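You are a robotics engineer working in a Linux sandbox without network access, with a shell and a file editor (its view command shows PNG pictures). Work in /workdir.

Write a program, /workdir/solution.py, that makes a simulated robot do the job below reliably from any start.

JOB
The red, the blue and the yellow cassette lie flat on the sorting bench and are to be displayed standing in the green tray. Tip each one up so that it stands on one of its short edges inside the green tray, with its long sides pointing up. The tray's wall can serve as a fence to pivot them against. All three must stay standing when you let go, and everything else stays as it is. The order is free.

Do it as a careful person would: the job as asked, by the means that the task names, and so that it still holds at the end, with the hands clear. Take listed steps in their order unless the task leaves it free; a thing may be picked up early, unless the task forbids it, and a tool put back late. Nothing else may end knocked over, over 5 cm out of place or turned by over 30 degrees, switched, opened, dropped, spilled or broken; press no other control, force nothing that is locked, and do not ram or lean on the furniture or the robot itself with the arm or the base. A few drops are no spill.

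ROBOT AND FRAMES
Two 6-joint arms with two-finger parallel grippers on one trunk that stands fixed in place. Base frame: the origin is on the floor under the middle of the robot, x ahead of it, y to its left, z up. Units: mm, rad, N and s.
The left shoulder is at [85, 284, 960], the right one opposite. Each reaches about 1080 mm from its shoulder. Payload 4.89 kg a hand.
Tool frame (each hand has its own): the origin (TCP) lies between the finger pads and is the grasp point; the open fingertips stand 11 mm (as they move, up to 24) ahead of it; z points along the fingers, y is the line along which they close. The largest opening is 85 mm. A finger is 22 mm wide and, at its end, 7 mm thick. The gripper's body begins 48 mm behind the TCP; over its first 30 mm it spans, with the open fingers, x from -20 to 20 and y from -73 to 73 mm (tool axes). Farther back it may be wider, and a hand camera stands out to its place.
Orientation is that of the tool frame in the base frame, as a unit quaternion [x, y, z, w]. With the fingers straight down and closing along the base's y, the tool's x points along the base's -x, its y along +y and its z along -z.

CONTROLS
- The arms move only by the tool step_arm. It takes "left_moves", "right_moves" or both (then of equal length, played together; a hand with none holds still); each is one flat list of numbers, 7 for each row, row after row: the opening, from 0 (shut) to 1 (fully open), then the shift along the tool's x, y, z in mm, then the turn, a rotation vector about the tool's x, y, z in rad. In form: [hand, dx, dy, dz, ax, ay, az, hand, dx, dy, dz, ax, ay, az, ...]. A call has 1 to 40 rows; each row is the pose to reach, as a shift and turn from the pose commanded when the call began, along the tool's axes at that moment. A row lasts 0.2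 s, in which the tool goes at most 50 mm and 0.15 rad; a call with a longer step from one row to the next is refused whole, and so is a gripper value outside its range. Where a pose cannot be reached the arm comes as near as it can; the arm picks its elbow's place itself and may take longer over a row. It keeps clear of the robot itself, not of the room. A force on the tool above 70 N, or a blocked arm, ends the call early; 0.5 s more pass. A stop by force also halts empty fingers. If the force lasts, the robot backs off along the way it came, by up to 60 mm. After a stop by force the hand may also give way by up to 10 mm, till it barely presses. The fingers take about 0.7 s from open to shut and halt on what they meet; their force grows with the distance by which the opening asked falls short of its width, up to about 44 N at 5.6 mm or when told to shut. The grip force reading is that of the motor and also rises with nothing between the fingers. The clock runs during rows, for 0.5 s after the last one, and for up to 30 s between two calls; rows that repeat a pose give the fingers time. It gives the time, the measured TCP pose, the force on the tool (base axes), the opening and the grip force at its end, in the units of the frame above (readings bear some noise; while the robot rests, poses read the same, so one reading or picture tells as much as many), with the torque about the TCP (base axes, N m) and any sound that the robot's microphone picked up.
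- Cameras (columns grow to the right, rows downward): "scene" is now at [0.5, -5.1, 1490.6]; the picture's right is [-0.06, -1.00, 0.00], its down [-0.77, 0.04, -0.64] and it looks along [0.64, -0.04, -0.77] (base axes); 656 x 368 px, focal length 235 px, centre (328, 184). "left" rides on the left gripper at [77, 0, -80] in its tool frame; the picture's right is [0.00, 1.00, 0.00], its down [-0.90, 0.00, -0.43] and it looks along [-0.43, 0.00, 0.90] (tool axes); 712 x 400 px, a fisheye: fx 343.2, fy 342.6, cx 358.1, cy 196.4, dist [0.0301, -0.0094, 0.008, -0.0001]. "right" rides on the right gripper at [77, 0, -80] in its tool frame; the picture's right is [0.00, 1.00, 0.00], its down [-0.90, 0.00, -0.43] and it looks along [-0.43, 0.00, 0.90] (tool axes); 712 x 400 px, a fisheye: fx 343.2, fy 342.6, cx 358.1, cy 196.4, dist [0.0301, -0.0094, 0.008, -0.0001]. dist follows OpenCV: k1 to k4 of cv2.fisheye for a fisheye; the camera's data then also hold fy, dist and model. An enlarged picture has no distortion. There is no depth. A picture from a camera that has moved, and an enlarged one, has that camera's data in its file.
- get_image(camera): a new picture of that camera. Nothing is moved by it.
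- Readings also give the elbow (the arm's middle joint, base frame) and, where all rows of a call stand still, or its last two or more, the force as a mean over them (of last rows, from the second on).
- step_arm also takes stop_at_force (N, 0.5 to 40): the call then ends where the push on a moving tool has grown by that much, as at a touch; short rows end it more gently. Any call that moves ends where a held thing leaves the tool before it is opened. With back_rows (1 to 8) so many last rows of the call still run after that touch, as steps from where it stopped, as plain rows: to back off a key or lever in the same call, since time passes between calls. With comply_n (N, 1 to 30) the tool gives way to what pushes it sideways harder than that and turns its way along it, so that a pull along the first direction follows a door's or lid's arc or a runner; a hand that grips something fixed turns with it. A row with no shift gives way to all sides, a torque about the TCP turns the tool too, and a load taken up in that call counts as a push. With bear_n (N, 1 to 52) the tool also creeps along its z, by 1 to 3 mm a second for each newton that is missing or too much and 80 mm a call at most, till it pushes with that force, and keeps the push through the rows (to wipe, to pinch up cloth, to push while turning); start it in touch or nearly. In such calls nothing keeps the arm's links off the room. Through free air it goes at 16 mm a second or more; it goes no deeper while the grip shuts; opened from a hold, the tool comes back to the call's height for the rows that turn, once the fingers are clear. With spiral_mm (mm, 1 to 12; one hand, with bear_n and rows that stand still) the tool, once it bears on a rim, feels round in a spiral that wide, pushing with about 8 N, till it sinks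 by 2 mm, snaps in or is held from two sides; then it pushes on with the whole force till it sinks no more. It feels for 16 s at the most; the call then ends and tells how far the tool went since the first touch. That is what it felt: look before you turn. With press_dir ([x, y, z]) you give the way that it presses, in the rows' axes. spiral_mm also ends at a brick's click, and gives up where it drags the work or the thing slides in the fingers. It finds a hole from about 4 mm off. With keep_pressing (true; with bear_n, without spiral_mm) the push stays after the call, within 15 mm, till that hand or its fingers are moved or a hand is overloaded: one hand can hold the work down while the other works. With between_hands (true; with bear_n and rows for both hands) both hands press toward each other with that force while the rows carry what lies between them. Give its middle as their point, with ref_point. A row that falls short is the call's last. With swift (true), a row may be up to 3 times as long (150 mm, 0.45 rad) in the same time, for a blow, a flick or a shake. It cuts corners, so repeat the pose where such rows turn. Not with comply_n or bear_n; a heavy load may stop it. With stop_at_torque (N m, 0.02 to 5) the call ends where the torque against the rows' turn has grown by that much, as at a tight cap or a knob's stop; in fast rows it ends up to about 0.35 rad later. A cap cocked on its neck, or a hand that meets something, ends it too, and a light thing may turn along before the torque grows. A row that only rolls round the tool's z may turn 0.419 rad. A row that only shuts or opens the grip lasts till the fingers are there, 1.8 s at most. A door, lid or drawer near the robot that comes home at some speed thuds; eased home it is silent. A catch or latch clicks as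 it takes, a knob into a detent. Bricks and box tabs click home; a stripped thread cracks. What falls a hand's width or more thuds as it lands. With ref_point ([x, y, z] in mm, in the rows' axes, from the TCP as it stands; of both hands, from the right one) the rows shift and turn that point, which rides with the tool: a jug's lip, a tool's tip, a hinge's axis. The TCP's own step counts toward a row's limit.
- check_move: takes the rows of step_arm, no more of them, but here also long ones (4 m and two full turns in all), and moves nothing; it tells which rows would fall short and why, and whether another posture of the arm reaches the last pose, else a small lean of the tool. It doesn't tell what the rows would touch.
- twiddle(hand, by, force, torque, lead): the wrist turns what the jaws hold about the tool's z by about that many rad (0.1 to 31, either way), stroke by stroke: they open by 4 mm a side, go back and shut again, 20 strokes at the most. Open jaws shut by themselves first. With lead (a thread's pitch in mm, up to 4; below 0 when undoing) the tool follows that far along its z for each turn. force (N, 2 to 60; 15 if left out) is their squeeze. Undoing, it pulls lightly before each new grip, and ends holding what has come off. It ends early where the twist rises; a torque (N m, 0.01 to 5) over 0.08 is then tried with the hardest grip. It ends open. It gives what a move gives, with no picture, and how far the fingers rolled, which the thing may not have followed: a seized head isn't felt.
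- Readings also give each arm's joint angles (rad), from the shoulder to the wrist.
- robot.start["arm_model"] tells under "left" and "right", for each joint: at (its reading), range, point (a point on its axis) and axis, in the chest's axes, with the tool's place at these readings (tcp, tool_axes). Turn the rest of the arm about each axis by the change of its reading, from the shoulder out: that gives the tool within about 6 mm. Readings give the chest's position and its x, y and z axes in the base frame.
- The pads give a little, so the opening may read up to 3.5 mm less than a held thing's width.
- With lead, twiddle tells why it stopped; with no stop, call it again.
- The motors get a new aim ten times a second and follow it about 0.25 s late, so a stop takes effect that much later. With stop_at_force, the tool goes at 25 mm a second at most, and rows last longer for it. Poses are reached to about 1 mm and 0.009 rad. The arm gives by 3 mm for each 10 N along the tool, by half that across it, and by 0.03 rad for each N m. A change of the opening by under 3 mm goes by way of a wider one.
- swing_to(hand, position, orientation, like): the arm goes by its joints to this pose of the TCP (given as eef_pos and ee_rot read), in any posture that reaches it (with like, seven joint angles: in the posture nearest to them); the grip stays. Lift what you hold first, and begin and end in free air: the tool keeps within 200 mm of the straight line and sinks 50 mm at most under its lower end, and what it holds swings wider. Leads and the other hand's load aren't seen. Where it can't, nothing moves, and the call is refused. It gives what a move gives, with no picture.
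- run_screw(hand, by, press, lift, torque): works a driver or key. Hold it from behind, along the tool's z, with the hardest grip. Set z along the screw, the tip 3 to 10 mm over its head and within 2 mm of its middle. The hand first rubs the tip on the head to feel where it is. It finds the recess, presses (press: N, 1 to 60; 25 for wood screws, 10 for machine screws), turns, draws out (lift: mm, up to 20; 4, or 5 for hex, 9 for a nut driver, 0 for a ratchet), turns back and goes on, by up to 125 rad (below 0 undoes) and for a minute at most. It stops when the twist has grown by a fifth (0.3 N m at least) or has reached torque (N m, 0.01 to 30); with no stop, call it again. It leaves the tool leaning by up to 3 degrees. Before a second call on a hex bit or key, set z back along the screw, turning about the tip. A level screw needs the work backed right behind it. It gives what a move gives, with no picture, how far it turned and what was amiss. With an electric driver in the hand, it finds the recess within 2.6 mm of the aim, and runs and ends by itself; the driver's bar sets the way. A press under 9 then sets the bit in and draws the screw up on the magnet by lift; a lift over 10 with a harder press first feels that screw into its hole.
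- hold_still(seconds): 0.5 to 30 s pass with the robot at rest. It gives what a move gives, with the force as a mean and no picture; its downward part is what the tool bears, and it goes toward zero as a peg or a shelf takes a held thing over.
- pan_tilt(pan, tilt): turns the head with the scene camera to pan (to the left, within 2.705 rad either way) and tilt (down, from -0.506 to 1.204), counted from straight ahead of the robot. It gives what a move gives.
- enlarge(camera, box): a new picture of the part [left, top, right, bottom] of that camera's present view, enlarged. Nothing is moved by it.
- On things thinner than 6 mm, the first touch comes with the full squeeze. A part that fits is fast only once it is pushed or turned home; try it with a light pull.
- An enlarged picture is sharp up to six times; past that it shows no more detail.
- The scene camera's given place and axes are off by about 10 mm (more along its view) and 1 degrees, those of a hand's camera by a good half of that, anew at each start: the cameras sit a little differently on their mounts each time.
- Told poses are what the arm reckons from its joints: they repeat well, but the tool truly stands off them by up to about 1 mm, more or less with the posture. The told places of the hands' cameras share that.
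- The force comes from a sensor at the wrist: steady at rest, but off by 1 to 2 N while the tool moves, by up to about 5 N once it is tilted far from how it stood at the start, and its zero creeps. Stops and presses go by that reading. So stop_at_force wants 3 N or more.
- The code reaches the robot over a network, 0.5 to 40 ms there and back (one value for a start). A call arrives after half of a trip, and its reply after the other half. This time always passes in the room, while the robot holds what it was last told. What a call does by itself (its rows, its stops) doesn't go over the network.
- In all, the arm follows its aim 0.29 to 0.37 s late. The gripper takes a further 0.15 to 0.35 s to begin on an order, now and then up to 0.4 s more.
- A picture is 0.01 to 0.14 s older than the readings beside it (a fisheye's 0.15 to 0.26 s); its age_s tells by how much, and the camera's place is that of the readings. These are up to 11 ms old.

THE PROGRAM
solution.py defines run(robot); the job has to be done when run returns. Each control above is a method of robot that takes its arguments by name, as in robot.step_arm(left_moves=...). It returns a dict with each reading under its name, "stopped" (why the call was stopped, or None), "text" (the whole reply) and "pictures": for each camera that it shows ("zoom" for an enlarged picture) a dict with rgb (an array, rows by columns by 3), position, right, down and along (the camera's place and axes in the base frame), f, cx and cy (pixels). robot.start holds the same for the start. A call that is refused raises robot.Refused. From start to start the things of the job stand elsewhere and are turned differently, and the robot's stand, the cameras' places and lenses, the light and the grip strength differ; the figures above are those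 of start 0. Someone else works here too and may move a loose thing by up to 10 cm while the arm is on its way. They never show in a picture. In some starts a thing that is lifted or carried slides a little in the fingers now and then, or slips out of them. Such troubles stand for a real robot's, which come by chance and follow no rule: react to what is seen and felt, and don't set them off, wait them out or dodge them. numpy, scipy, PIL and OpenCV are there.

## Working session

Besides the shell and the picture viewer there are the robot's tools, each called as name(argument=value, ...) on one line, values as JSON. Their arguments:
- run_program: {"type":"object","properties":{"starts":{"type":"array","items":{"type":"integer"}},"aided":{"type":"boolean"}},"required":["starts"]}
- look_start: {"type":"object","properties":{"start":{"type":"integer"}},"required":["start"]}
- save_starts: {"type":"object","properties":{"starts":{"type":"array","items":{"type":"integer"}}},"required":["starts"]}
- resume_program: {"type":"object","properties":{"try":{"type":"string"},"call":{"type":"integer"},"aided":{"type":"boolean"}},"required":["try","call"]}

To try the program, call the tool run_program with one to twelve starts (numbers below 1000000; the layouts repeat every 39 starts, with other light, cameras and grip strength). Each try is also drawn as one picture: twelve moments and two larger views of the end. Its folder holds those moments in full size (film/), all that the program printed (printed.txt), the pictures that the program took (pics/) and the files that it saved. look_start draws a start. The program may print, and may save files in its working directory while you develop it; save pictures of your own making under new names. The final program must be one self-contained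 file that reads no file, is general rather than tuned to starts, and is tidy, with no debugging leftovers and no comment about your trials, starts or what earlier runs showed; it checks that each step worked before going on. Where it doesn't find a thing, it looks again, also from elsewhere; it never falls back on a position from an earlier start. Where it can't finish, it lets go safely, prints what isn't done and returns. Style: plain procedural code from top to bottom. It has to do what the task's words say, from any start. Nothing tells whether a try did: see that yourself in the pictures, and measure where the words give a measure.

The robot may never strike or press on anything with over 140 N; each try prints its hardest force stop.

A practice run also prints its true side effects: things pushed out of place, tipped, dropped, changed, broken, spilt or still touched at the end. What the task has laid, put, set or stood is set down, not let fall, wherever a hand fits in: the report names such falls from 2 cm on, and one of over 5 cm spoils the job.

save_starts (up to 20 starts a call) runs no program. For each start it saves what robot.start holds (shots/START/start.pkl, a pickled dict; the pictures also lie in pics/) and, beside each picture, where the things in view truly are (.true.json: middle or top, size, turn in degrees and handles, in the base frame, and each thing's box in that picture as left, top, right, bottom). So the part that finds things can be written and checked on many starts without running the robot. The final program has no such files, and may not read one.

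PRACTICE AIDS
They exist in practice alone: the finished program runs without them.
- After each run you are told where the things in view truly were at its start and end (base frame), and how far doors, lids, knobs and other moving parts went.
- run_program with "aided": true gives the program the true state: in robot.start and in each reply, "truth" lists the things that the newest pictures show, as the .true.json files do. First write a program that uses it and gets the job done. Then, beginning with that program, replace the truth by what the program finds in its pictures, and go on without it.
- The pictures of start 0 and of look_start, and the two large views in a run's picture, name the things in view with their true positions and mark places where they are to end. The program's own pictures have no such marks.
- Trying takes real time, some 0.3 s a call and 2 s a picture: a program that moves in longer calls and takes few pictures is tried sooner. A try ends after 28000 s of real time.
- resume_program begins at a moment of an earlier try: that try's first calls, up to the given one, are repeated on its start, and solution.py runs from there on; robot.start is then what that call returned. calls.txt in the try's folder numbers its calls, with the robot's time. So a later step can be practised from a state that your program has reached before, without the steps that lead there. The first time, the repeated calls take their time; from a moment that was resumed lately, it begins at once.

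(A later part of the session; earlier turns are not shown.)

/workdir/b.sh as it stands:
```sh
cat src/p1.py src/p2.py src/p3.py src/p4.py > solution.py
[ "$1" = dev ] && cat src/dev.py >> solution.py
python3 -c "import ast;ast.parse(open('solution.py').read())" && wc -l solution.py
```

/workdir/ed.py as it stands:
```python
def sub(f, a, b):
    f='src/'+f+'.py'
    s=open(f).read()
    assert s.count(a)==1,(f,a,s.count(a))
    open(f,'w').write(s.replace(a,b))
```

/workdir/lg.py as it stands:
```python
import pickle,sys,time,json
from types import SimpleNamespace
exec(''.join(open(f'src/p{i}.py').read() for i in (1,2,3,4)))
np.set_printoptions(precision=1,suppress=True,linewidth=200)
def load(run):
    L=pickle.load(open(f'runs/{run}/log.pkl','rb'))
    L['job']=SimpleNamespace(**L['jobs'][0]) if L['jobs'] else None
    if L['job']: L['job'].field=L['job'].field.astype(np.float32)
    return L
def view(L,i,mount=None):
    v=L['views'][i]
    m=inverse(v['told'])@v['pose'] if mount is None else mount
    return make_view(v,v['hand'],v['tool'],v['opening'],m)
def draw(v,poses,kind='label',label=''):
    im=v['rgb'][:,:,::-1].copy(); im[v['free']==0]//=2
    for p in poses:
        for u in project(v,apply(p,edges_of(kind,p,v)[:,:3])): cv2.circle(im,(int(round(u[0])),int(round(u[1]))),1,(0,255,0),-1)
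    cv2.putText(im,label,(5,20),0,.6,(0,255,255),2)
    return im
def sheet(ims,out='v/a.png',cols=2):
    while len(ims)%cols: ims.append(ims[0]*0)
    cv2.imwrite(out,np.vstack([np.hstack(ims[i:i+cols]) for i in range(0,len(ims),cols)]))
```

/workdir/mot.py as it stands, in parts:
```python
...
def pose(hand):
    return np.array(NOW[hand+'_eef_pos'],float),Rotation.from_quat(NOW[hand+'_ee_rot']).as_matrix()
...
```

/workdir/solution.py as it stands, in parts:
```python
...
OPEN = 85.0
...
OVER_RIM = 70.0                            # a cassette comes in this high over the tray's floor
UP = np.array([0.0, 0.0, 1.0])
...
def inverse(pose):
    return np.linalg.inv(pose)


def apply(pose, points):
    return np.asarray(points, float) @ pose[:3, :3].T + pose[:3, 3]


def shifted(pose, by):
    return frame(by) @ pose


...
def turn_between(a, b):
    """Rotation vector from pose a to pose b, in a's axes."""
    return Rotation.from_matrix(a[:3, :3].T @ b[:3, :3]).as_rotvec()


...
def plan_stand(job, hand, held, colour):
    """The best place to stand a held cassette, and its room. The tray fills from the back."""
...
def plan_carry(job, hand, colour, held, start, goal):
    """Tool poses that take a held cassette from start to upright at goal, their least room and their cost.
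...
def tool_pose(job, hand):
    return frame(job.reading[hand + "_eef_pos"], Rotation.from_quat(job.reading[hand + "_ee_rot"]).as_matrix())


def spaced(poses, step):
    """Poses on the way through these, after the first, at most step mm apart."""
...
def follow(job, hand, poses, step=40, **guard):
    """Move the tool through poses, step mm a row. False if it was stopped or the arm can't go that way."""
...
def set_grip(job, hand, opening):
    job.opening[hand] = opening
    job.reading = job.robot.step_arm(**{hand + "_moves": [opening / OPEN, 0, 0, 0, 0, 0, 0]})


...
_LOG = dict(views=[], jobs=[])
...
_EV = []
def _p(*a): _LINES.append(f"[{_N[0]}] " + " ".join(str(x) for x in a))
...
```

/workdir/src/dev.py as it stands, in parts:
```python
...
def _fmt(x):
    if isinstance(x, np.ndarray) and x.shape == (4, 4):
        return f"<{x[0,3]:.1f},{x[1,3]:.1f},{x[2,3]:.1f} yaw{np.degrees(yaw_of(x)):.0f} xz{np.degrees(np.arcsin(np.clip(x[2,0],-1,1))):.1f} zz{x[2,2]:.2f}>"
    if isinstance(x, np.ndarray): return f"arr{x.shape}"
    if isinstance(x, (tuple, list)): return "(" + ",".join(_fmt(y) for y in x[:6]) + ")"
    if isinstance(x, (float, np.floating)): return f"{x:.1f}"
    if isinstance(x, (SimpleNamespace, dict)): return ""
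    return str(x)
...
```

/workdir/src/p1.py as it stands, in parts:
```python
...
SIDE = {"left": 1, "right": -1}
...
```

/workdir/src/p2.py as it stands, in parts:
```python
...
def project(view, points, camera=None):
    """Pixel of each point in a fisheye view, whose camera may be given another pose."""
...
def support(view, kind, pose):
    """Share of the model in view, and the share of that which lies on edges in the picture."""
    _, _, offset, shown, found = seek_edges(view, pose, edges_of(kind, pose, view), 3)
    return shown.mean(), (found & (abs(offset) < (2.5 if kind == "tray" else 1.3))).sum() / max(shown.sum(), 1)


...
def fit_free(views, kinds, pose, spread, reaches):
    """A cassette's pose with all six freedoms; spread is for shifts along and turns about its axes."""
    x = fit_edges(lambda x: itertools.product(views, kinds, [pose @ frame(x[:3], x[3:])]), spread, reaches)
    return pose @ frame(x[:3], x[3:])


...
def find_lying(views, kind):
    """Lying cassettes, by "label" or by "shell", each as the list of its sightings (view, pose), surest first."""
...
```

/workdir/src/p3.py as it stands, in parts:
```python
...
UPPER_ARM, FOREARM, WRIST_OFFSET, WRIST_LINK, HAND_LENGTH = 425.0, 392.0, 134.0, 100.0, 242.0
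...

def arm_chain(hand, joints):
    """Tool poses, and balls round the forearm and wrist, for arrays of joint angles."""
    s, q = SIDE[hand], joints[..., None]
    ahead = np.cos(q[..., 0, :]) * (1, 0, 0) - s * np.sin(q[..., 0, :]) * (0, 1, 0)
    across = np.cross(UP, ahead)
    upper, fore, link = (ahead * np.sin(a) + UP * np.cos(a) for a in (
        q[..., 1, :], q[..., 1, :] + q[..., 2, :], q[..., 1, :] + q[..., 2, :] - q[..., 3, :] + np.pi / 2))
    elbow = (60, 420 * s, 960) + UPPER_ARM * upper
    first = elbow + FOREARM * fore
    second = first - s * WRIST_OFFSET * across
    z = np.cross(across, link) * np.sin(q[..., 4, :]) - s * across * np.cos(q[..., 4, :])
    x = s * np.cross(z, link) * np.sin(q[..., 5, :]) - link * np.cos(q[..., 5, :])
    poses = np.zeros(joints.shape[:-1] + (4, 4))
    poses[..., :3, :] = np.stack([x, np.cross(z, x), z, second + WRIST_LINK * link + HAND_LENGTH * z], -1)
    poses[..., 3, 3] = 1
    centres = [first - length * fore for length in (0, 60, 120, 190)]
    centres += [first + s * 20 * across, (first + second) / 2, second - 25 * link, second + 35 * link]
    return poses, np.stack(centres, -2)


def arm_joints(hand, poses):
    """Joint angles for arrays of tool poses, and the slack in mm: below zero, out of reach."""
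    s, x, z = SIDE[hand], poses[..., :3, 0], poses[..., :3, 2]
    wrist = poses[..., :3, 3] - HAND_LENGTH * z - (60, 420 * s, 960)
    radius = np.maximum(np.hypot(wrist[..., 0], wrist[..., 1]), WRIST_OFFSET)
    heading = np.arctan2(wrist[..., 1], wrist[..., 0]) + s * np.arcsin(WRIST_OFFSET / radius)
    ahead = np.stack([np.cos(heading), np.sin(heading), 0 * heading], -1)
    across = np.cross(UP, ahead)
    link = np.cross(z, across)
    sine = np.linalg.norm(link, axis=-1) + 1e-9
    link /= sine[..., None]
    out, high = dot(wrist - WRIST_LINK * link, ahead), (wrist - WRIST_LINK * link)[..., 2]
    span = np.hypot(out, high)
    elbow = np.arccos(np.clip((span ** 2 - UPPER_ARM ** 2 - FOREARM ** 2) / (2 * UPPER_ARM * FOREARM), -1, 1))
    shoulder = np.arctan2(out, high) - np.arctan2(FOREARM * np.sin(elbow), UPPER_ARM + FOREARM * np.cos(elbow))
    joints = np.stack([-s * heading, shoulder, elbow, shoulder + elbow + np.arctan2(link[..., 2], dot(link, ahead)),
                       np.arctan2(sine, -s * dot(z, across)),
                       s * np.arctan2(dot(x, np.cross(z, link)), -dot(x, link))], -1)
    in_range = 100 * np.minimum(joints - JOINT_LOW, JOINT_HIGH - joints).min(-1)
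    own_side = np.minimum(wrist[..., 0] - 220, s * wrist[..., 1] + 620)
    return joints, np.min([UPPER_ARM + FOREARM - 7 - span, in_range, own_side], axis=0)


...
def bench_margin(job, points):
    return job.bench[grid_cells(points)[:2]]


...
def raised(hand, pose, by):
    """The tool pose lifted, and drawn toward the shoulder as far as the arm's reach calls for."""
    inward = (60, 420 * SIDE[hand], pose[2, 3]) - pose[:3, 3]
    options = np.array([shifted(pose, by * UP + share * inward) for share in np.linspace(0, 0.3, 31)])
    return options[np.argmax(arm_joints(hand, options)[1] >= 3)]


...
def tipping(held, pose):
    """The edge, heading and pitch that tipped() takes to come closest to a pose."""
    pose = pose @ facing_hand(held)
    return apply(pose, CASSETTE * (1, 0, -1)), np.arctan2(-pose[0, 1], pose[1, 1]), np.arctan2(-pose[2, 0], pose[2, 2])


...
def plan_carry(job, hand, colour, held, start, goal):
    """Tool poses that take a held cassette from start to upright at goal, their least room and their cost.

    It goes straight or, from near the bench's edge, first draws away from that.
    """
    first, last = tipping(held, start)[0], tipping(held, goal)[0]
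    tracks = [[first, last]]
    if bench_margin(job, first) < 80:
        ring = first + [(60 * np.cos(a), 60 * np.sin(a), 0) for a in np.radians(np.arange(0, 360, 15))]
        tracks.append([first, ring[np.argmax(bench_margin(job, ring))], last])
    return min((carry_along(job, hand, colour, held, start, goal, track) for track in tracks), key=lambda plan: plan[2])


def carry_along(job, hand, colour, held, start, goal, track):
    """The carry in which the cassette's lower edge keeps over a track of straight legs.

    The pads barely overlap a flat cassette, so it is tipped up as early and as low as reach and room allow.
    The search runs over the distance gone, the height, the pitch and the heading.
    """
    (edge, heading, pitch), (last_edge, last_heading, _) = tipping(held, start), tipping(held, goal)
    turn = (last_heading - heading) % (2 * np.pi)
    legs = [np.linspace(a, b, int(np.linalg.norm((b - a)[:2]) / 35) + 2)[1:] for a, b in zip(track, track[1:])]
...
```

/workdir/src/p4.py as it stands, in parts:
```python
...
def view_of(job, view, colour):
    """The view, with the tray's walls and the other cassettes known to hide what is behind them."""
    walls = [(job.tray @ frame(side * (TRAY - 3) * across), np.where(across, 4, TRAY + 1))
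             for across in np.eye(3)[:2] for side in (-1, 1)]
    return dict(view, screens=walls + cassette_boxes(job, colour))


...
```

```bash
cd /workdir && python3 - <<'E'
from ed import sub
s=open('src/p3.py').read()
a=s.index('    It goes straight or'); b=s.index('def carry_along')
s=s[:a]+'''    It goes straight, or first draws away from the bench's edge, or swings toward the shoulder for want of reach.
    """
    first, last = tipping(held, start)[0], tipping(held, goal)[0]
    straight, corners = carry_along(job, hand, colour, held, start, goal, [first, last]), []
    if bench_margin(job, first) < 80:
        ring = first + [(60 * np.cos(a), 60 * np.sin(a), 0) for a in np.radians(np.arange(0, 360, 15))]
        corners.append(ring[np.argmax(bench_margin(job, ring))])
    if straight[1] < 5:
        middle = (first + last) / 2
        corners += [middle + share * (shoulder(hand) - middle) for share in (0.12, 0.24)]
    bent = [carry_along(job, hand, colour, held, start, goal, [first, corner, last]) for corner in corners]
    return min([straight, *bent], key=lambda plan: plan[2])


'''+s[b:]
open('src/p3.py','w').write(s)
sub('p3','''def arm_chain(hand, joints):''','''def shoulder(hand):
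    """Where the axes of an arm's first two joints cross."""
    return np.array([60.0, 420 * SIDE[hand], 960])


def arm_chain(hand, joints):''')
sub('p3','elbow = (60, 420 * s, 960) + UPPER_ARM * upper','elbow = shoulder(hand) + UPPER_ARM * upper')
sub('p3','HAND_LENGTH * z - (60, 420 * s, 960)','HAND_LENGTH * z - shoulder(hand)')
sub('p3','inward = (60, 420 * SIDE[hand], pose[2, 3]) - pose[:3, 3]','inward = (shoulder(hand) - pose[:3, 3]) * (1, 1, 0)')
sub('p3','''    shoulder = np.arctan2(out, high) -''','''    upper = np.arctan2(out, high) -''')
sub('p3','''[-s * heading, shoulder, elbow, shoulder + elbow +''','''[-s * heading, upper, elbow, upper + elbow +''')
E
python3 t25.py | grep '^  [lr]'; python3 - <<'E'
from lg import *
import re
ims=[]
for s in (1,25,26,32):
    run=f'019_start{s}'; L=load(run); lines=open(f'runs/{run}/log.txt').read().splitlines()
    for i,l in enumerate(lines):
        if ' held_pose ' in l:
            a,b=l.split(' -> ')
            if a.endswith(b):
                k=int(re.search(r'#(\d+)',lines[i-1])[1])
                if 'noheld' in open(f'runs/{run}/printed.txt').read(): print(s,k,l[:110], lines[i+1][:40])
E
```

```text
  right room 29.0 at 22.0 way 23.0 cost 5.0 [777.6 171. ] -148.0
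  right room 27.0 at 22.0 way 23.0 cost 5.0 [776.7 169.6] -148.0
  right room 30.0 at 23.0 way 22.0 cost 5.0 [848.6 105.6] 153.0
  right room 30.0 at 23.0 way 22.0 cost 5.0 [848.5 105.7] 153.0
1 35 [147] held_pose   blue <17.8,0.0,27.7 yaw0 xz25.7 zz-0.90> -> <17.8,0.0,27.7 yaw0 xz25.7 zz-0.90> [147] set_down  blue right <17.8,0.0,27.
25 66 [278] held_pose   yellow <13.6,0.0,30.4 yaw180 xz-41.7 zz-0.75> -> <13.6,0.0,30.4 yaw180 xz-41.7 zz-0.75> [278] set_down  yellow right <13.6,0.0,3
26 40 [176] held_pose   red <12.2,-0.0,28.3 yaw0 xz30.9 zz-0.86> -> <12.2,-0.0,28.3 yaw0 xz30.9 zz-0.86> [176] set_down  red left <12.2,-0.0,28.3
32 64 [256] held_pose   yellow <14.0,-0.0,26.3 yaw180 xz-28.9 zz-0.88> -> <14.0,-0.0,26.3 yaw180 xz-28.9 zz-0.88> [256] set_down  yellow right <14.0,-0.0,
```

```bash
cd /workdir && cat > x7.py <<'E'

# ---- practice: open the fingers at a random moment of a carry, to practise the recovery
_bring2 = bring
_done = []
def bring(job, colour, hand, held):
    rng = np.random.default_rng(int(job.robot.start['left_eef_pos'][0] * 10) + 7 * len(_EV) + SEED)
    if colour in _done or len(_done) >= 3:
        return _bring2(job, colour, hand, held)
    _done.append(colour)
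    place, _ = plan_stand(job, hand, held, colour)
    way = spaced([tool_pose(job, hand), *plan_carry(job, hand, colour, held, tool_pose(job, hand) @ held, shifted(place, OVER_RIM * UP))[0]], 40)
    k = min(len(way), int(len(way) * rng.uniform(0.45, 1.1)))
    follow(job, hand, way[:max(k - 4, 1)])
    start = tool_pose(job, hand)
    now = spaced([start, *way[max(k - 4, 1):k + 2], way[min(k + 1, len(way) - 1)]], 40)
    rows = [(0.85 if i >= 2 else 0, *apply(inverse(start), p[:3, 3]), *turn_between(start, p)) for i, p in enumerate(now + now[-1:] * 4)]
    job.reading = job.robot.step_arm(**{hand + '_moves': np.ravel(rows).tolist()})
    set_grip(job, hand, OPEN)
    _EV.append("LETFALL"); _p("LETFALL", colour)
    return None, held
_survey3 = survey
def survey(job):
    n = len(_LOG['views'])
    _survey3(job)
    T = {}
    for v in _LOG['views'][n:]:
        for t in v['truth'] or []:
            if t['name'] == 'cassette': T[tuple(t['centre'])] = t['tilt']
    _p("   truth", T)
    _EV.append("tilts" + "/".join(f"{t:.0f}@{c[2]-800:.0f}" for c, t in T.items() if (t, c[2]) not in ((0, 806), (90, 854))))
E
sh b.sh dev; (echo "SEED=0"; cat x7.py) >> solution.py
```

```text
1449 solution.py
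```

run_program(starts=[9,12,17,14,16,23], aided=true)

```text
start 9: the program ran to its end; ended at 1004 s after 917 calls; force stops 0; side effects: none; picture: runs/020_start9/film.png
truly, at the start (base frame, mm): cassette middle [810.0, 399.0, 806.0], turned 160.0 degrees; sell tray top [833.0, -30.0, 804.0], turned -92.0 degrees; cassette middle [815.0, -315.0, 806.0], turned -132.0 degrees; cassette middle [1032.0, -155.0, 806.0], turned -116.0 degrees; tray middle [833.0, -30.0, 825.0], turned -92.0 degrees; battery tester contact slider middle [987.0, -325.0, 837.0], slid to 0.0 (shut 0.0, open 13.0); battery middle [950.0, -440.0, 825.0], turned -33.0 degrees
truly, at the end (base frame, mm): cassette middle [831.0, -64.0, 854.0], turned -9.0 degrees; sell tray top [833.0, -30.0, 804.0], turned -92.0 degrees; cassette middle [885.0, -85.0, 854.0], turned 157.0 degrees; cassette middle [889.0, 4.0, 854.0], turned 157.0 degrees
truly, parts that move: battery tester contact slider slides from 0 (shut) to 13 (open) mm: 0 at the start, 0 to 0 on the way, 0 at the end; disc cleaner lid turns from 0 (shut) to 100 (open) degrees: -0 at the start, -0 to -0 on the way, -0 at the end; hinged disc case lid turns from 0 (shut) to 120 (open) degrees: -0 at the start, -0 to -0 on the way, -0 at the end; disc cleaner crank turns from 0 (shut) to 360 (open) degrees: 0 at the start, 0 to 0 on the way, 0 at the end; cassette rewinder lid turns from 0 (shut) to 100 (open) degrees: -0 at the start, -0 to -0 on the way, -0 at the end; cassette rewinder crank turns from 0 (shut) to 360 (open) degrees: 0 at the start, 0 to 0 on the way, 0 at the end; mantel clock winding key turns from 0 (shut) to 360 (open) degrees: 0 at the start, 0 to 0 on the way, 0 at the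 end; music box lid turns from 0 (shut) to 100 (open) degrees: -0 at the start, -0 to -0 on the way, -0 at the end
Not done: the yellow cassette does not stand in the tray.
survey3 tilts slide-y pick-y LETFALL survey3 tilts0@10 slide-y DROP slide-y pick-y set pick-b LETFALL survey3 tilts180@6 pick-b set pick-r LETFALL survey3 tilts90@50 UNSEEN-r NOPICK-r survey3 tilts90@50 UNSEEN-r NOPICK-r survey3 tilts90@50 UNSEEN-r NOPICK-r survey3 tilts90@50 UNSEEN-r NOPICK-r resting norest norest survey2 tilts90@50 pick-r set

start 12: the program ran to its end; ended at 545 s after 498 calls; force stops 0; side effects: none; picture: runs/020_start12/film.png
truly, at the start (base frame, mm): cassette middle [640.0, 355.0, 806.0], turned -173.0 degrees; sell tray top [725.0, 124.0, 804.0], turned 177.0 degrees; cassette middle [660.0, -146.0, 806.0], turned 102.0 degrees; cassette middle [825.0, -150.0, 806.0], turned 143.0 degrees; tray middle [725.0, 124.0, 825.0], turned 177.0 degrees; battery middle [900.0, -340.0, 825.0], turned -33.0 degrees; battery middle [900.0, -376.0, 825.0], turned -56.0 degrees; battery tester contact slider middle [937.0, -225.0, 837.0], slid to 0.0 (shut 0.0, open 13.0); battery middle [900.0, -412.0, 825.0], turned -47.0 degrees
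truly, at the end (base frame, mm): cassette middle [671.0, 163.0, 854.0], turned 171.0 degrees; sell tray top [725.0, 124.0, 804.0], turned 177.0 degrees; cassette middle [723.0, 85.0, 854.0], turned -89.0 degrees; cassette middle [780.0, 156.0, 854.0], turned 91.0 degrees
truly, parts that move: battery tester contact slider slides from 0 (shut) to 13 (open) mm: 0 at the start, 0 to 0 on the way, 0 at the end; hinged disc case lid turns from 0 (shut) to 120 (open) degrees: -0 at the start, -0 to -0 on the way, -0 at the end; disc cleaner crank turns from 0 (shut) to 360 (open) degrees: 0 at the start, 0 to 0 on the way, 0 at the end; disc cleaner lid turns from 0 (shut) to 100 (open) degrees: -0 at the start, -0 to -0 on the way, -0 at the end; cassette rewinder lid turns from 0 (shut) to 100 (open) degrees: -0 at the start, -0 to -0 on the way, -0 at the end; cassette rewinder crank turns from 0 (shut) to 360 (open) degrees: 0 at the start, 0 to 0 on the way, 0 at the end; mantel clock winding key turns from 0 (shut) to 360 (open) degrees: 0 at the start, 0 to 0 on the way, 0 at the end; music box crank turns from 0 (shut) to 360 (open) degrees: 0 at the start, 0 to 0 on the way, 0 at the end
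survey3 tilts pick-y LETFALL resting survey3 tilts90@50 pick-y set pick-b LETFALL resting survey3 tilts90@50 pick-b set pick-r LETFALL survey3 tilts slide-r pick-r set

start 17: the program ran to its end; ended at 1068 s after 982 calls; force stops 0; side effects: none; picture: runs/020_start17/film.png
truly, at the start (base frame, mm): cassette middle [780.0, 323.0, 806.0], turned 55.0 degrees; sell tray top [714.0, 84.0, 804.0], turned -25.0 degrees; cassette middle [757.0, -274.0, 806.0], turned -101.0 degrees; cassette middle [1038.0, -153.0, 806.0], turned 77.0 degrees; battery tester contact slider middle [937.0, -325.0, 837.0], slid to 0.0 (shut 0.0, open 13.0); tray middle [714.0, 84.0, 825.0], turned -25.0 degrees; battery middle [900.0, -440.0, 825.0], turned -33.0 degrees; battery tester middle [960.0, -290.0, 825.0], turned -90.0 degrees; battery middle [900.0, -476.0, 825.0], turned -56.0 degrees; battery middle [940.0, -440.0, 825.0], turned -71.0 degrees; battery middle [900.0, -512.0, 825.0], turned -47.0 degrees; battery middle [940.0, -476.0, 825.0], turned -59.0 degrees; battery middle [940.0, -512.0, 825.0], turned -23.0 degrees
truly, at the end (base frame, mm): cassette middle [739.0, 171.0, 810.0], turned 69.0 degrees; sell tray top [731.0, 125.0, 804.0], turned -21.0 degrees; cassette middle [726.0, 163.0, 866.0], turned 137.0 degrees; cassette middle [813.0, 145.0, 835.0], turned 159.0 degrees
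truly, parts that move: battery tester contact slider slides from 0 (shut) to 13 (open) mm: 0 at the start, 0 to 0 on the way, 0 at the end; disc cleaner lid turns from 0 (shut) to 100 (open) degrees: -0 at the start, -0 to -0 on the way, -0 at the end; disc cleaner crank turns from 0 (shut) to 360 (open) degrees: 0 at the start, 0 to 0 on the way, 0 at the end; hinged disc case lid turns from 0 (shut) to 120 (open) degrees: -0 at the start, -0 to -0 on the way, -0 at the end; cassette rewinder lid turns from 0 (shut) to 100 (open) degrees: -0 at the start, -0 to -0 on the way, -0 at the end; cassette rewinder crank turns from 0 (shut) to 360 (open) degrees: 0 at the start, 0 to 0 on the way, 0 at the end; music box lid turns from 0 (shut) to 100 (open) degrees: -0 at the start, -0 to -0 on the way, -0 at the end; music box crank turns from 0 (shut) to 360 (open) degrees: 0 at the start, 0 to 0 on the way, 0 at the end
Not done: the yellow cassette does not stand in the tray.
Not done: the blue cassette does not stand in the tray.
survey3 tilts slide-y pick-y DROP LETFALL survey3 tilts slide-y pick-y set pick-r DROP LETFALL survey3 tilts survey3 tilts pick-r set pick-b LETFALL resting survey3 tilts90@36/40@40 TOPPLE-b NOPICK-b NOPICK-b NOPICK-b norest norest norest survey2 tilts90@59/180@10/32@35 norest norest norest survey2 tilts90@59/180@10/32@35 norest norest norest survey2 tilts90@59/180@10/32@35 slide-y NOPICK-r NOPICK-r pick-r set slide-y NOPICK-y NOPICK-y NOPICK-y NOPICK-y

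start 14: the program ran to its end; ended at 683 s after 662 calls; force stops 0; side effects: none; picture: runs/020_start14/film.png
truly, at the start (base frame, mm): cassette middle [785.0, 488.0, 806.0], turned 42.0 degrees; sell tray top [723.0, 60.0, 804.0], turned -15.0 degrees; cassette middle [806.0, -170.0, 806.0], turned -90.0 degrees; cassette middle [947.0, -50.0, 806.0], turned 59.0 degrees; hinged disc case lid middle [934.0, 430.0, 809.0], turned to -0.0 degrees (shut 0.0, open 120.0); hinged disc case middle [935.0, 430.0, 804.0], turned -90.0 degrees; disc cleaner crank middle [1003.0, 540.0, 855.0], turned to 0.0 degrees (shut 0.0, open 360.0); disc cleaner lid middle [979.0, 650.0, 866.0], turned to -0.0 degrees (shut 0.0, open 100.0); cassette rewinder lid middle [977.0, 170.0, 879.0], turned to -0.0 degrees (shut 0.0, open 100.0); tray middle [723.0, 60.0, 825.0], turned -15.0 degrees; disc cleaner middle [992.0, 650.0, 830.0], turned -90.0 degrees; cassette rewinder middle [980.0, 170.0, 837.0], turned -90.0 degrees
truly, at the end (base frame, mm): cassette middle [679.0, 108.0, 854.0], turned -97.0 degrees; sell tray top [723.0, 60.0, 804.0], turned -15.0 degrees; cassette middle [712.0, 24.0, 854.0], turned 97.0 degrees; cassette middle [782.0, 80.0, 854.0], turned -83.0 degrees
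truly, parts that move: hinged disc case lid turns from 0 (shut) to 120 (open) degrees: -0 at the start, -0 to -0 on the way, -0 at the end; disc cleaner crank turns from 0 (shut) to 360 (open) degrees: 0 at the start, 0 to 0 on the way, 0 at the end; disc cleaner lid turns from 0 (shut) to 100 (open) degrees: -0 at the start, -0 to -0 on the way, -0 at the end; cassette rewinder lid turns from 0 (shut) to 100 (open) degrees: -0 at the start, -0 to -0 on the way, -0 at the end; cassette rewinder crank turns from 0 (shut) to 360 (open) degrees: 0 at the start, 0 to 0 on the way, 0 at the end; battery tester contact slider slides from 0 (shut) to 13 (open) mm: 0 at the start, 0 to 0 on the way, 0 at the end; music box lid turns from 0 (shut) to 100 (open) degrees: -0 at the start, -0 to -0 on the way, -0 at the end; music box crank turns from 0 (shut) to 360 (open) degrees: 0 at the start, 0 to 0 on the way, 0 at the end
survey3 tilts pick-y DROP LETFALL survey3 tilts90@50 UNSEEN-y slide-y norest resting survey3 tilts90@50 pick-y set pick-b LETFALL survey3 tilts pick-b set pick-r LETFALL survey3 tilts90@50 norest resting survey3 tilts90@50 pick-r set

start 16: the program ran to its end; ended at 1104 s after 972 calls; force stops 1, the hardest at 70 N; side effects: none; picture: runs/020_start16/film.png
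truly, at the start (base frame, mm): cassette middle [700.0, 318.0, 806.0], turned -95.0 degrees; sell tray top [755.0, 79.0, 804.0], turned -1.0 degrees; cassette middle [795.0, -287.0, 806.0], turned 117.0 degrees; cassette middle [924.0, -103.0, 806.0], turned 105.0 degrees; tray middle [755.0, 79.0, 825.0], turned -1.0 degrees; battery tester contact slider middle [937.0, -325.0, 837.0], slid to 0.0 (shut 0.0, open 13.0)
truly, at the end (base frame, mm): cassette middle [645.0, 5.0, 854.0], turned 31.0 degrees; sell tray top [739.0, 68.0, 804.0], turned -1.0 degrees; cassette middle [690.0, 120.0, 810.0], turned -179.0 degrees; cassette middle [792.0, 32.0, 854.0], turned 35.0 degrees
truly, parts that move: battery tester contact slider slides from 0 (shut) to 13 (open) mm: 0 at the start, 0 to 0 on the way, 0 at the end; disc cleaner lid turns from 0 (shut) to 100 (open) degrees: -0 at the start, -0 to -0 on the way, -0 at the end; disc cleaner crank turns from 0 (shut) to 360 (open) degrees: 0 at the start, 0 to 0 on the way, 0 at the end; hinged disc case lid turns from 0 (shut) to 120 (open) degrees: -0 at the start, -0 to -0 on the way, -0 at the end; cassette rewinder lid turns from 0 (shut) to 100 (open) degrees: -0 at the start, -0 to -0 on the way, -0 at the end; cassette rewinder crank turns from 0 (shut) to 360 (open) degrees: 0 at the start, 0 to 0 on the way, 0 at the end; music box lid turns from 0 (shut) to 100 (open) degrees: -0 at the start, -0 to -0 on the way, -0 at the end; music box crank turns from 0 (shut) to 360 (open) degrees: 0 at the start, 0 to 0 on the way, 0 at the end
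Not done: the red cassette does not stand in the tray.
Not done: the yellow cassette does not stand in the tray.
survey3 tilts pick-y LETFALL norest survey2 tilts norest survey2 tilts survey3 tilts STOP TRAVELFAIL slide-y slide-y pick-y set pick-b LETFALL survey3 tilts slide-y pick-b set pick-r DROP LETFALL survey3 tilts180@10 UNSEEN-b NOPICK-b resting resting survey3 tilts180@22/180@10 pick-b noheld noheld set pick-r set UNSEEN-y TOPPLE-y resting survey3 tilts180@10 DROP slide-y NOPICK-y pick-y noheld set UNSEEN-r TOPPLE-y UNSEEN-y TOPPLE-y

start 23: the program ran to its end; ended at 536 s after 505 calls; force stops 0; side effects: none; picture: runs/020_start23/film.png
truly, at the start (base frame, mm): cassette middle [773.0, 397.0, 806.0], turned 62.0 degrees; sell tray top [748.0, 11.0, 804.0], turned 7.0 degrees; cassette middle [669.0, -239.0, 806.0], turned 139.0 degrees; cassette middle [965.0, 11.0, 806.0], turned -48.0 degrees; tray middle [748.0, 11.0, 825.0], turned 7.0 degrees; hinged disc case lid middle [934.0, 430.0, 809.0], turned to -0.0 degrees (shut 0.0, open 120.0); hinged disc case middle [935.0, 430.0, 804.0], turned -90.0 degrees; cassette rewinder lid middle [977.0, 170.0, 879.0], turned to -0.0 degrees (shut 0.0, open 100.0)
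truly, at the end (base frame, mm): cassette middle [744.0, -17.0, 854.0], turned 90.0 degrees; sell tray top [739.0, 9.0, 804.0], turned 8.0 degrees; cassette middle [688.0, 41.0, 854.0], turned -174.0 degrees; cassette middle [786.0, 52.0, 854.0], turned 90.0 degrees
truly, parts that move: hinged disc case lid turns from 0 (shut) to 120 (open) degrees: -0 at the start, -0 to -0 on the way, -0 at the end; cassette rewinder lid turns from 0 (shut) to 100 (open) degrees: -0 at the start, -0 to -0 on the way, -0 at the end; disc cleaner crank turns from 0 (shut) to 360 (open) degrees: 0 at the start, 0 to 0 on the way, 0 at the end; disc cleaner lid turns from 0 (shut) to 100 (open) degrees: -0 at the start, -0 to -0 on the way, -0 at the end; cassette rewinder crank turns from 0 (shut) to 360 (open) degrees: 0 at the start, 0 to 0 on the way, 0 at the end; mantel clock winding key turns from 0 (shut) to 360 (open) degrees: 0 at the start, 0 to 0 on the way, 0 at the end; battery tester contact slider slides from 0 (shut) to 13 (open) mm: 0 at the start, 0 to 0 on the way, 0 at the end; music box lid turns from 0 (shut) to 100 (open) degrees: -0 at the start, -0 to -0 on the way, -0 at the end
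survey3 tilts slide-y pick-y LETFALL survey3 tilts0@10 pick-y set pick-r LETFALL resting survey3 tilts90@50 pick-r set pick-b LETFALL survey3 tilts26@31 pick-b noheld set
```

```bash
cd /workdir && cat > sl.py <<'E'
import sys,re
run,a,b=sys.argv[1],int(sys.argv[2]),int(sys.argv[3])
skip=sys.argv[4].split(',') if len(sys.argv)>4 else []
for l in open(f'runs/{run}/log.txt'):
    n=int(l[1:l.index(']')]); w=l.split()[1]
    if a<=n<=b and w not in ['sight','carry','slide','pick','bring','tray_moved']+skip:
        l=re.sub(r'stopped in row (\d+) \((\w+) hand\): (.{0,32})[^\[]*',r'row\1 \3 ',l.rstrip())
        l=re.sub(r'(\d)\.\d\b',r'\1',l).replace('  ',' ').replace(', ',',').replace("'",'')
        print(l[:int(__import__('os').environ.get('W',210))])
E
python3 sl.py 020_start16 90 480 look,approach; echo; python3 sl.py 020_start9 395 600 approach| head -12
```

```text
[91] find_near  yellow -> <924,-101,806 yaw105 xz-0 zz1.00>
[104] LETFALL yellow
[106] survey from view 27
[188] find_resting (,,,,,) arr(3,) dict_values([array([[ -0, 1. , 0. ,700],

[395] look #96 left <768,416,885 yaw-21 xz44 zz-0.71> 85 [(c,[810,399,806],160,0),(c,[885,-85,854],176,90),(c,[889,4,854],171,90)]
[395] find_near  red -> <809,399,806 yaw159 xz-0 zz1.00>
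[406] LETFALL red
[408] survey from view 97
[491] look #123 right <914,-599,1070 yaw1 xz37 zz-0.79> 84 [(c,[853,285,850],171,90),(c,[885,-85,854],176,90),(c,[889,4,854],171,90)]
[491] find_near  blue -> <880,-83,849 yaw-105 xz-89 zz0.01>
[491] survey {blue: <880,-83,849 yaw-105 xz-89 zz0.01>,red: <840,325,806 yaw108 xz0 zz1.00>,yellow: <1006,-602,806 yaw-1 xz0 zz1.00>} <833,-28,825 yaw88 xz0 zz1.00> [array([ 2,-1,8. ]),array([-1,0,-9])]
[491]  truth {(853,285,850): 90,(885,-85,854): 90,(889,4,854): 90}
[491] plan_grasp red -> (left,<831,353,821 yaw-72 xz45 zz-0.71>,13)
[498] look #124 left <825,368,884 yaw-72 xz45 zz-0.70> 84 [(c,[853,285,850],171,90),(c,[885,-85,854],176,90),(c,[889,4,854],171,90),(t,[833,-30,825],-92,0)]
[498] find_near  red -> None
[501] look #125 left <752,479,962 yaw-60 xz51 zz-0.63> 85 [(c,[853,285,850],171,90),(c,[885,-85,854],176,90),(c,[889,4,854],171,90)]Traceback (most recent call last):
  File "/workdir/sl.py", line 5, in <module>
    n=int(l[1:l.index(']')]); w=l.split()[1]
ValueError: invalid literal for int() with base 10: '      [ -1. ,  -0.1,   0. , 320. '
Traceback (most recent call last):
  File "/workdir/sl.py", line 5, in <module>
    n=int(l[1:l.index(']')]); w=l.split()[1]
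ValueError: invalid literal for int() with base 10: '      [ -0. ,  -1. ,  -0.1, -83. '
```

```bash
cd /workdir && python3 - <<'E'
s=open('sl.py').read().replace("    n=int(","    if l[0]!='[' or not l[1].isdigit(): continue\n    n=int(")
open('sl.py','w').write(s)
from ed import sub
sub('dev','''    if isinstance(x, (SimpleNamespace, dict)): return ""''','''    if isinstance(x, (SimpleNamespace, dict, type({}.values()))): return ""''')
E
cat > sv.py <<'E'
from lg import *
import re,glob,os
def surveys(run):
    L=load(run); txt=open(f'runs/{run}/log.txt').read()
    out=[]
    for k,m in enumerate(re.finditer(r'survey from view (\d+)',txt)):
        a=int(m[1]); b=a
        looks={int(x) for x in re.findall(r'look #(\d+)',txt)}
        nxt=[int(x) for x in re.findall(r'survey from view (\d+)',txt) if int(x)>a]
        while b<len(L['views']) and b not in looks and b<a+26 and b not in nxt: b+=1
        T={}
        for v in L['views'][a:b]:
            for t in v['truth'] or []:
                if t['name']=='cassette' and t['centre'][2]>700: T[tuple(t['centre'])]=t
        if k<len(L['jobs']): out.append((k,a,b,T))
    return L,out
def views_for(L,k,a,b):
    job=SimpleNamespace(**L['jobs'][k]); job.field=job.field.astype(np.float32)
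    return job,[view(L,i,job.mount[L['views'][i]['hand']]) for i in range(a,b)]
def one(run):
    L,S=surveys(run)
    for k,a,b,T in S:
        f=f'runs/{run}/groups{k}.pkl'
        if os.path.exists(f): continue
        job,V=views_for(L,k,a,b); job.cassettes={}
        for i,v in enumerate(V): v['i']=i
        G=[('label',[(v['i'],p,support(v,'label',p)) for v,p in g]) for g in find_lying(V,'label')]
        if k: G+=[('shell',[(v['i'],p,support(v,'shell',p)) for v,p in g]) for g in find_lying([view_of(job,v,None) for v in V],'shell')]
        pickle.dump((G,T),open(f,'wb'))
    return run
if __name__=='__main__':
    from multiprocessing import Pool
    cv2.setNumThreads(1)
    runs=[os.path.basename(os.path.dirname(p)) for pat in sys.argv[1:] for p in sorted(glob.glob(f'runs/{pat}*/log.pkl'))]
    with Pool(2) as P: print(P.map(one,runs,1))
E
python3 sl.py 020_start16 180 480 look,approach,find_resting; OMP_NUM_THREADS=1 python3 sv.py 020 019 018 
```

```text
[188] survey {red: <700,320,806 yaw-95 xz0 zz1.00>,blue: <793,-286,806 yaw117 xz0 zz1.00>} <755,79,825 yaw-1 xz0 zz1.00> [array([5,5,0]),array([5,4. ,4. ])]
[188]  truth {(700,318,806): 0,(795,-287,806): 0,(825,113,854): 90}
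[188] survey from view 53
[274] survey {blue: <794,-286,806 yaw117 xz0 zz1.00>,red: <700,320,806 yaw-95 xz0 zz1.00>} <755,79,825 yaw-1 xz0 zz1.00> [array([5,5,0]),array([5,4. ,4. ])]
[274]  truth {(700,318,806): 0,(795,-287,806): 0,(825,113,854): 90}
[274] survey from view 79
[360] survey {red: <700,318,806 yaw-95 xz0 zz1.00>,blue: <794,-286,806 yaw117 xz0 zz1.00>,yellow: <856,121,810 yaw15 xz0 zz1.00>} <754,79,825 yaw-1 xz0 zz1.00> [array([5,5,0]),array([5,4. ,4. ])]
[360]  truth {(700,318,806): 0,(795,-287,806): 0,(825,113,854): 90}
[360] plan_grasp yellow -> (left,<819,111,825 yaw15 xz50 zz-0.64>,-2)
[360] plan_slide yellow -> (left,20,arr(9,4,4),<731,71,810 yaw15 xz0 zz1.00>)
[366]  stop t=385 row18 the force on the tool passed its [829,125,925] [-0,-0,-0] 20
[366] travel failed left <828,114,911 yaw175 xz12 zz-0.98> <829,125,925 yaw175 xz11 zz-0.98>
[366] plan_grasp yellow -> (left,<819,111,825 yaw15 xz50 zz-0.64>,-2)
[366] plan_slide yellow -> (left,20,arr(9,4,4),<731,71,810 yaw15 xz0 zz1.00>)
[369] find_near  yellow -> <784,86,811 yaw8 xz-0 zz1.00>
[369] plan_grasp yellow -> (right,<761,83,826 yaw8 xz30 zz-0.87>,20)
[376] find_near  yellow -> <783,85,810 yaw8 xz-1 zz1.00>
[388] held_pose  yellow <12,0,25 yaw0 xz29 zz-0.87> -> <14,0,26 yaw0 xz31 zz-0.85>
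[392]  stop t=428 row11 the force on the tool changed by [796,107,880] [1,0,3] 64
[393] held_pose  yellow <14,0,26 yaw0 xz31 zz-0.85> -> <17,0,29 yaw0 xz30 zz-0.86>
[393] set_down yellow right <14,0,26 yaw0 xz31 zz-0.85> <809,114,854 yaw-149 xz-90 zz0.00> -> True
[397] find_near  yellow -> <807,116,850 yaw48 xz-89 zz-0.02>
[397] plan_grasp blue -> (right,<808,-311,821 yaw117 xz45 zz-0.71>,26)
[400] find_near  blue -> <793,-283,807 yaw117 xz-1 zz1.00>
[411] LETFALL blue
[413] survey from view 111
['020_start12', '020_start14', '020_start16', '020_start17', '020_start23', '020_start9', '019_start1', '019_start19', '019_start22', '019_start25', '019_start26', '019_start30', '019_start31', '019_start32', '019_start6', '018_start0', '018_start10', '018_start11', '018_start12', '018_start13', '018_start2', '018_start7', '018_start9']
```

```bash
cd /workdir && cat > t26.py <<'E'
from sv import *
def verify(views,pose,kinds):
    eyes=[apply(inverse(pose),v['pose'][:3,3]) for v in views]
    good=[v for v,e in zip(views,eyes) if np.linalg.norm(e)<min(560,3*abs(e[2])) and support(v,'shell',pose)[0]>0.5]
    if len(good)<2: return pose,[],[]
    pose=fit_free(good,kinds,pose,(8,8,8,.15,.15,.15),(8,6,4,3,2))
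    return pose,sorted(support(v,'shell',pose)[1] for v in good)[::-1],sorted(support(v,'label',pose)[1] for v in good)[::-1]
def one(run):
    L,S=surveys(run); out=[]
    for k,a,b,T in S:
        job,V=views_for(L,k,a,b); job.cassettes={}
        V=[view_of(job,v,None) for v in V]
        G,T=pickle.load(open(f'runs/{run}/groups{k}.pkl','rb'))
        for kind,g in G:
            p=max(g,key=lambda s:s[2][1])[1]
            c=min(T,key=lambda c:np.linalg.norm(p[:3,3]-c)); ok=np.linalg.norm(p[:3,3]-c)<22 and min(T[c]['tilt'],180-T[c]['tilt'])<15
            q,sh,lb=verify(V,p,['label','shell'] if kind=='label' else ['shell'])
            out.append((run,k,kind,ok,T[c]['tilt'],len(g),max(s[2][1] for s in g),q[:3,3].round(),np.linalg.norm(q[:3,3]-c),sh,lb))
    return out
from multiprocessing import Pool
cv2.setNumThreads(1)
runs=[os.path.basename(os.path.dirname(p)) for pat in sys.argv[1:] for p in sorted(glob.glob(f'runs/{pat}*/log.pkl'))]
with Pool(2) as P: R=sum(P.map(one,runs,1),[])
pickle.dump(R,open('v/R.pkl','wb'))
def show(r): print(r[0][1:],r[1],r[2],r[3],r[4],'n',r[5],f'{r[6]:.2f}',r[7],f'e{r[8]:.0f}','sh',' '.join(f'{x*100:.0f}' for x in r[9][:8]),'lb',' '.join(f'{x*100:.0f}' for x in r[10][:6]))
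m3=lambda x: np.mean((list(x)+[0]*3)[:3])
for kind,key in (('label',10),('shell',9)):
    Tt=sorted([r for r in R if r[2]==kind and r[3] and (kind=='label' or r[4]>90)],key=lambda r:m3(r[key])); F=sorted([r for r in R if r[2]==kind and not r[3]],key=lambda r:-m3(r[key]))
    print(kind,len(Tt),len(F),'min n true',sorted(r[5] for r in Tt)[:8],'max n false',sorted(r[5] for r in F)[-8:])
    for r in Tt[:4]+F[:7]: show(r)
E
OMP_NUM_THREADS=1 python3 t26.py 020 019 018
```

```text
label 126 40 min n true [3, 4, 4, 5, 5, 5, 5, 5] max n false [1, 2, 2, 2, 2, 2, 2, 6]
20_start12 3 label True 0 n 8 0.95 [727. 284. 807.] e3 sh 90 88 84 81 78 74 56 41 lb 80 77 77 72 71 67
20_start14 3 label True 0 n 5 0.93 [783. 486. 807.] e3 sh 95 95 92 85 81 59 lb 88 78 77 74 68 57
20_start14 1 label True 0 n 4 0.90 [784. 486. 806.] e2 sh 95 93 93 92 58 lb 85 82 77 77 24
19_start30 1 label True 0 n 11 0.94 [977. -94. 806.] e1 sh 92 87 84 84 82 80 78 71 lb 84 81 80 76 76 72
20_start23 3 label False 26 n 6 0.71 [ 717. -146.  821.] e10 sh 56 53 50 46 37 35 32 29 lb 70 60 54 29 22 22
20_start17 7 label False 32 n 1 0.56 [997. 368. 794.] e302 sh 49 47 5 2 2 2 0 0 lb 49 45 40 35 32 28
20_start17 3 label False 0 n 2 0.59 [996. 393. 795.] e248 sh 49 48 6 3 3 1 0 lb 51 46 37 34 33 25
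20_start14 1 label False 0 n 1 0.55 [995. 417. 798.] e222 sh 33 29 27 26 19 14 6 4 lb 48 48 37 26 21 16
19_start22 0 label False 0 n 1 0.58 [996. 419. 797.] e263 sh 50 48 7 7 6 6 1 1 lb 48 48 37 37 34 25
18_start13 0 label False 0 n 1 0.55 [997. 467. 806.] e369 sh 24 19 5 5 4 4 3 1 lb 49 46 34 27 26 24
20_start14 1 label False 0 n 1 0.59 [ 979. -226.  806.] e182 sh 34 22 16 16 14 12 2 1 lb 50 38 38 27 19 12
shell 8 54 min n true [5, 5, 6, 7, 7, 8, 9, 9] max n false [1, 1, 1, 1, 2, 2, 3, 3]
20_start17 5 shell True 180 n 8 0.93 [721.  99. 811.] e2 sh 91 85 83 82 82 78 77 76 lb 6 5 5 2 1 1
20_start17 7 shell True 180 n 6 0.90 [721.  98. 811.] e1 sh 89 87 85 82 81 77 74 72 lb 5 2 1 0 0 0
20_start17 6 shell True 180 n 7 0.92 [721.  99. 811.] e2 sh 94 86 83 82 79 79 72 70 lb 11 5 4 3 2 1
20_start16 5 shell True 180 n 9 0.98 [757.  85. 810.] e1 sh 90 88 86 85 84 83 83 80 lb 4 2 2 1 1 1
19_start25 1 shell False 0 n 1 0.92 [1000. -539.  831.] e288 sh 92 88 77 69 45 38 32 22 lb 2 2 1 0 0 0
20_start12 1 shell False 90 n 1 0.91 [ 949. -492.  831.] e383 sh 88 83 71 66 66 58 47 44 lb 1 1 0 0 0 0
20_start23 3 shell False 26 n 1 0.94 [ 947. -539.  830.] e454 sh 93 74 70 62 58 37 36 lb 1 0 0 0 0 0
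18_start7 1 shell False 0 n 1 0.83 [ 951. -540.  827.] e382 sh 89 73 69 59 46 35 21 19 lb 2 2 2 1 0 0
20_start9 3 shell False 90 n 2 0.95 [1000. -591.  827.] e519 sh 78 77 73 62 54 33 lb 0 0 0 0 0 0
20_start9 6 shell False 90 n 2 0.94 [1000. -590.  828.] e518 sh 76 76 73 48 46 39 lb 0 0 0 0 0 0
20_start9 7 shell False 90 n 1 0.92 [1000. -591.  826.] e520 sh 91 75 58 48 33 33 lb 1 0 0 0 0 0
```

```bash
cd /workdir && cat > t27.py <<'E'
from sv import *
ims=[]
for run,k,sel in (('020_start16',1,854),('020_start17',3,840),('020_start17',4,835),('020_start17',4,859),('020_start23',3,831)):
    L,S=surveys(run); k,a,b,T=S[k]; job,V=views_for(L,k,a,b)
    c=np.array([c for c in T if c[2]==sel][0],float); print(run,k,c,T[tuple(c)])
    row=[]
    for v in sorted(V,key=lambda v:np.linalg.norm(v['pose'][:3,3]-c)):
        u=project(v,c)
        if 40<u[0]<670 and 30<u[1]<370 and v['free'][int(u[1]),int(u[0])]:
            im=v['rgb'][:,:,::-1].copy(); im[v['free']==0]//=2
            row.append(cv2.getRectSubPix(im,(170,170),tuple(map(float,u))))
    ims+=(row+[row[0]*0]*8)[:8]
sheet(ims,cols=8)
E
python3 t27.py | cut -c1-260
```

```text
020_start16 1 [825. 113. 854.] {'name': 'cassette', 'centre': [825.0, 113.0, 854.0], 'size': [100.0, 64.0, 12.0], 'yaw': 6.0, 'tilt': 90, 'foot_top_z': [804.0, 904.0]}Traceback (most recent call last):
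  File "/workdir/t27.py", line 5, in <module>
    c=np.array([c for c in T if c[2]==sel][0],float); print(run,k,c,T[tuple(c)])
               ~~~~~~~~~~~~~~~~~~~~~~~~~~~^^^
IndexError: list index out of range
```

View /workdir/v/a.png

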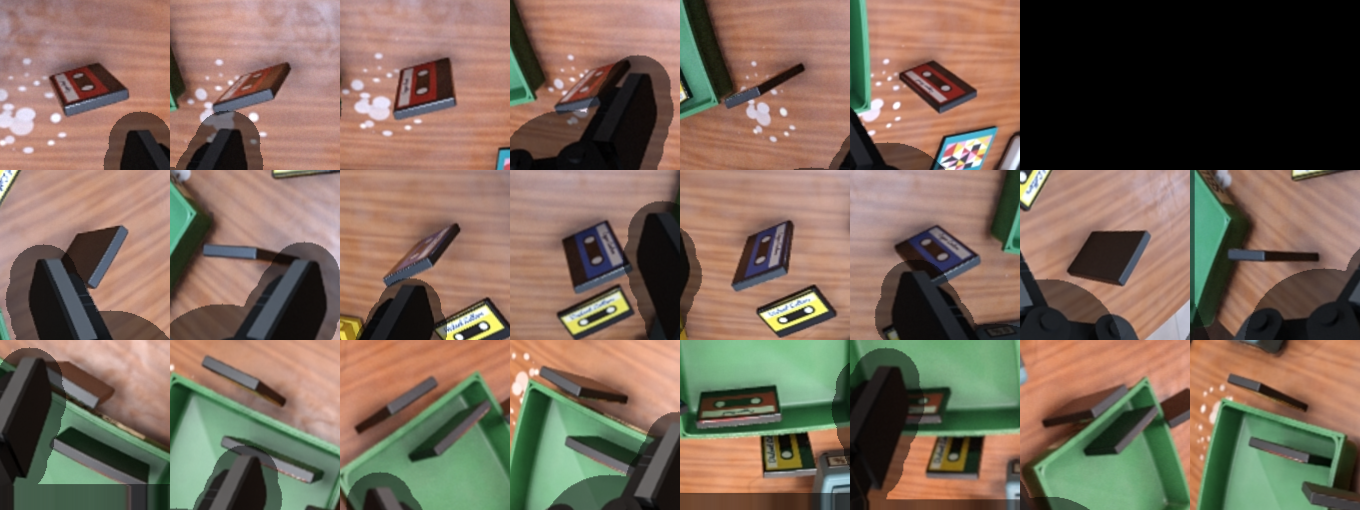

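```bash
cd /workdir && sed -i "s/('020_start17',3,840),('020_start17',4,835),('020_start17',4,859)/('020_start17',4,840),('020_start17',5,835),('020_start17',5,859)/" t27.py && python3 t27.py | cut -c1-200
```

```text
020_start16 1 [825. 113. 854.] {'name': 'cassette', 'centre': [825.0, 113.0, 854.0], 'size': [100.0, 64.0, 12.0], 'yaw': 6.0, 'tilt': 90, 'foot_top_z': [804.0, 904.0]}
020_start17 4 [808.  84. 840.] {'name': 'cassette', 'centre': [808.0, 84.0, 840.0], 'size': [100.0, 64.0, 12.0], 'yaw': 155.0, 'tilt': 40, 'foot_top_z': [804.0, 877.0]}
020_start17 5 [810. 134. 835.] {'name': 'cassette', 'centre': [810.0, 134.0, 835.0], 'size': [100.0, 64.0, 12.0], 'yaw': 159.0, 'tilt': 32, 'foot_top_z': [804.0, 867.0]}
020_start17 5 [766. 164. 859.] {'name': 'cassette', 'centre': [766.0, 164.0, 859.0], 'size': [100.0, 64.0, 12.0], 'yaw': 69.0, 'tilt': 90, 'foot_top_z': [804.0, 914.0]}
020_start23 3 [ 716. -148.  831.] {'name': 'cassette', 'centre': [716.0, -148.0, 831.0], 'size': [100.0, 64.0, 12.0], 'yaw': 74.0, 'tilt': 26, 'foot_top_z': [800.0, 861.0]}
```

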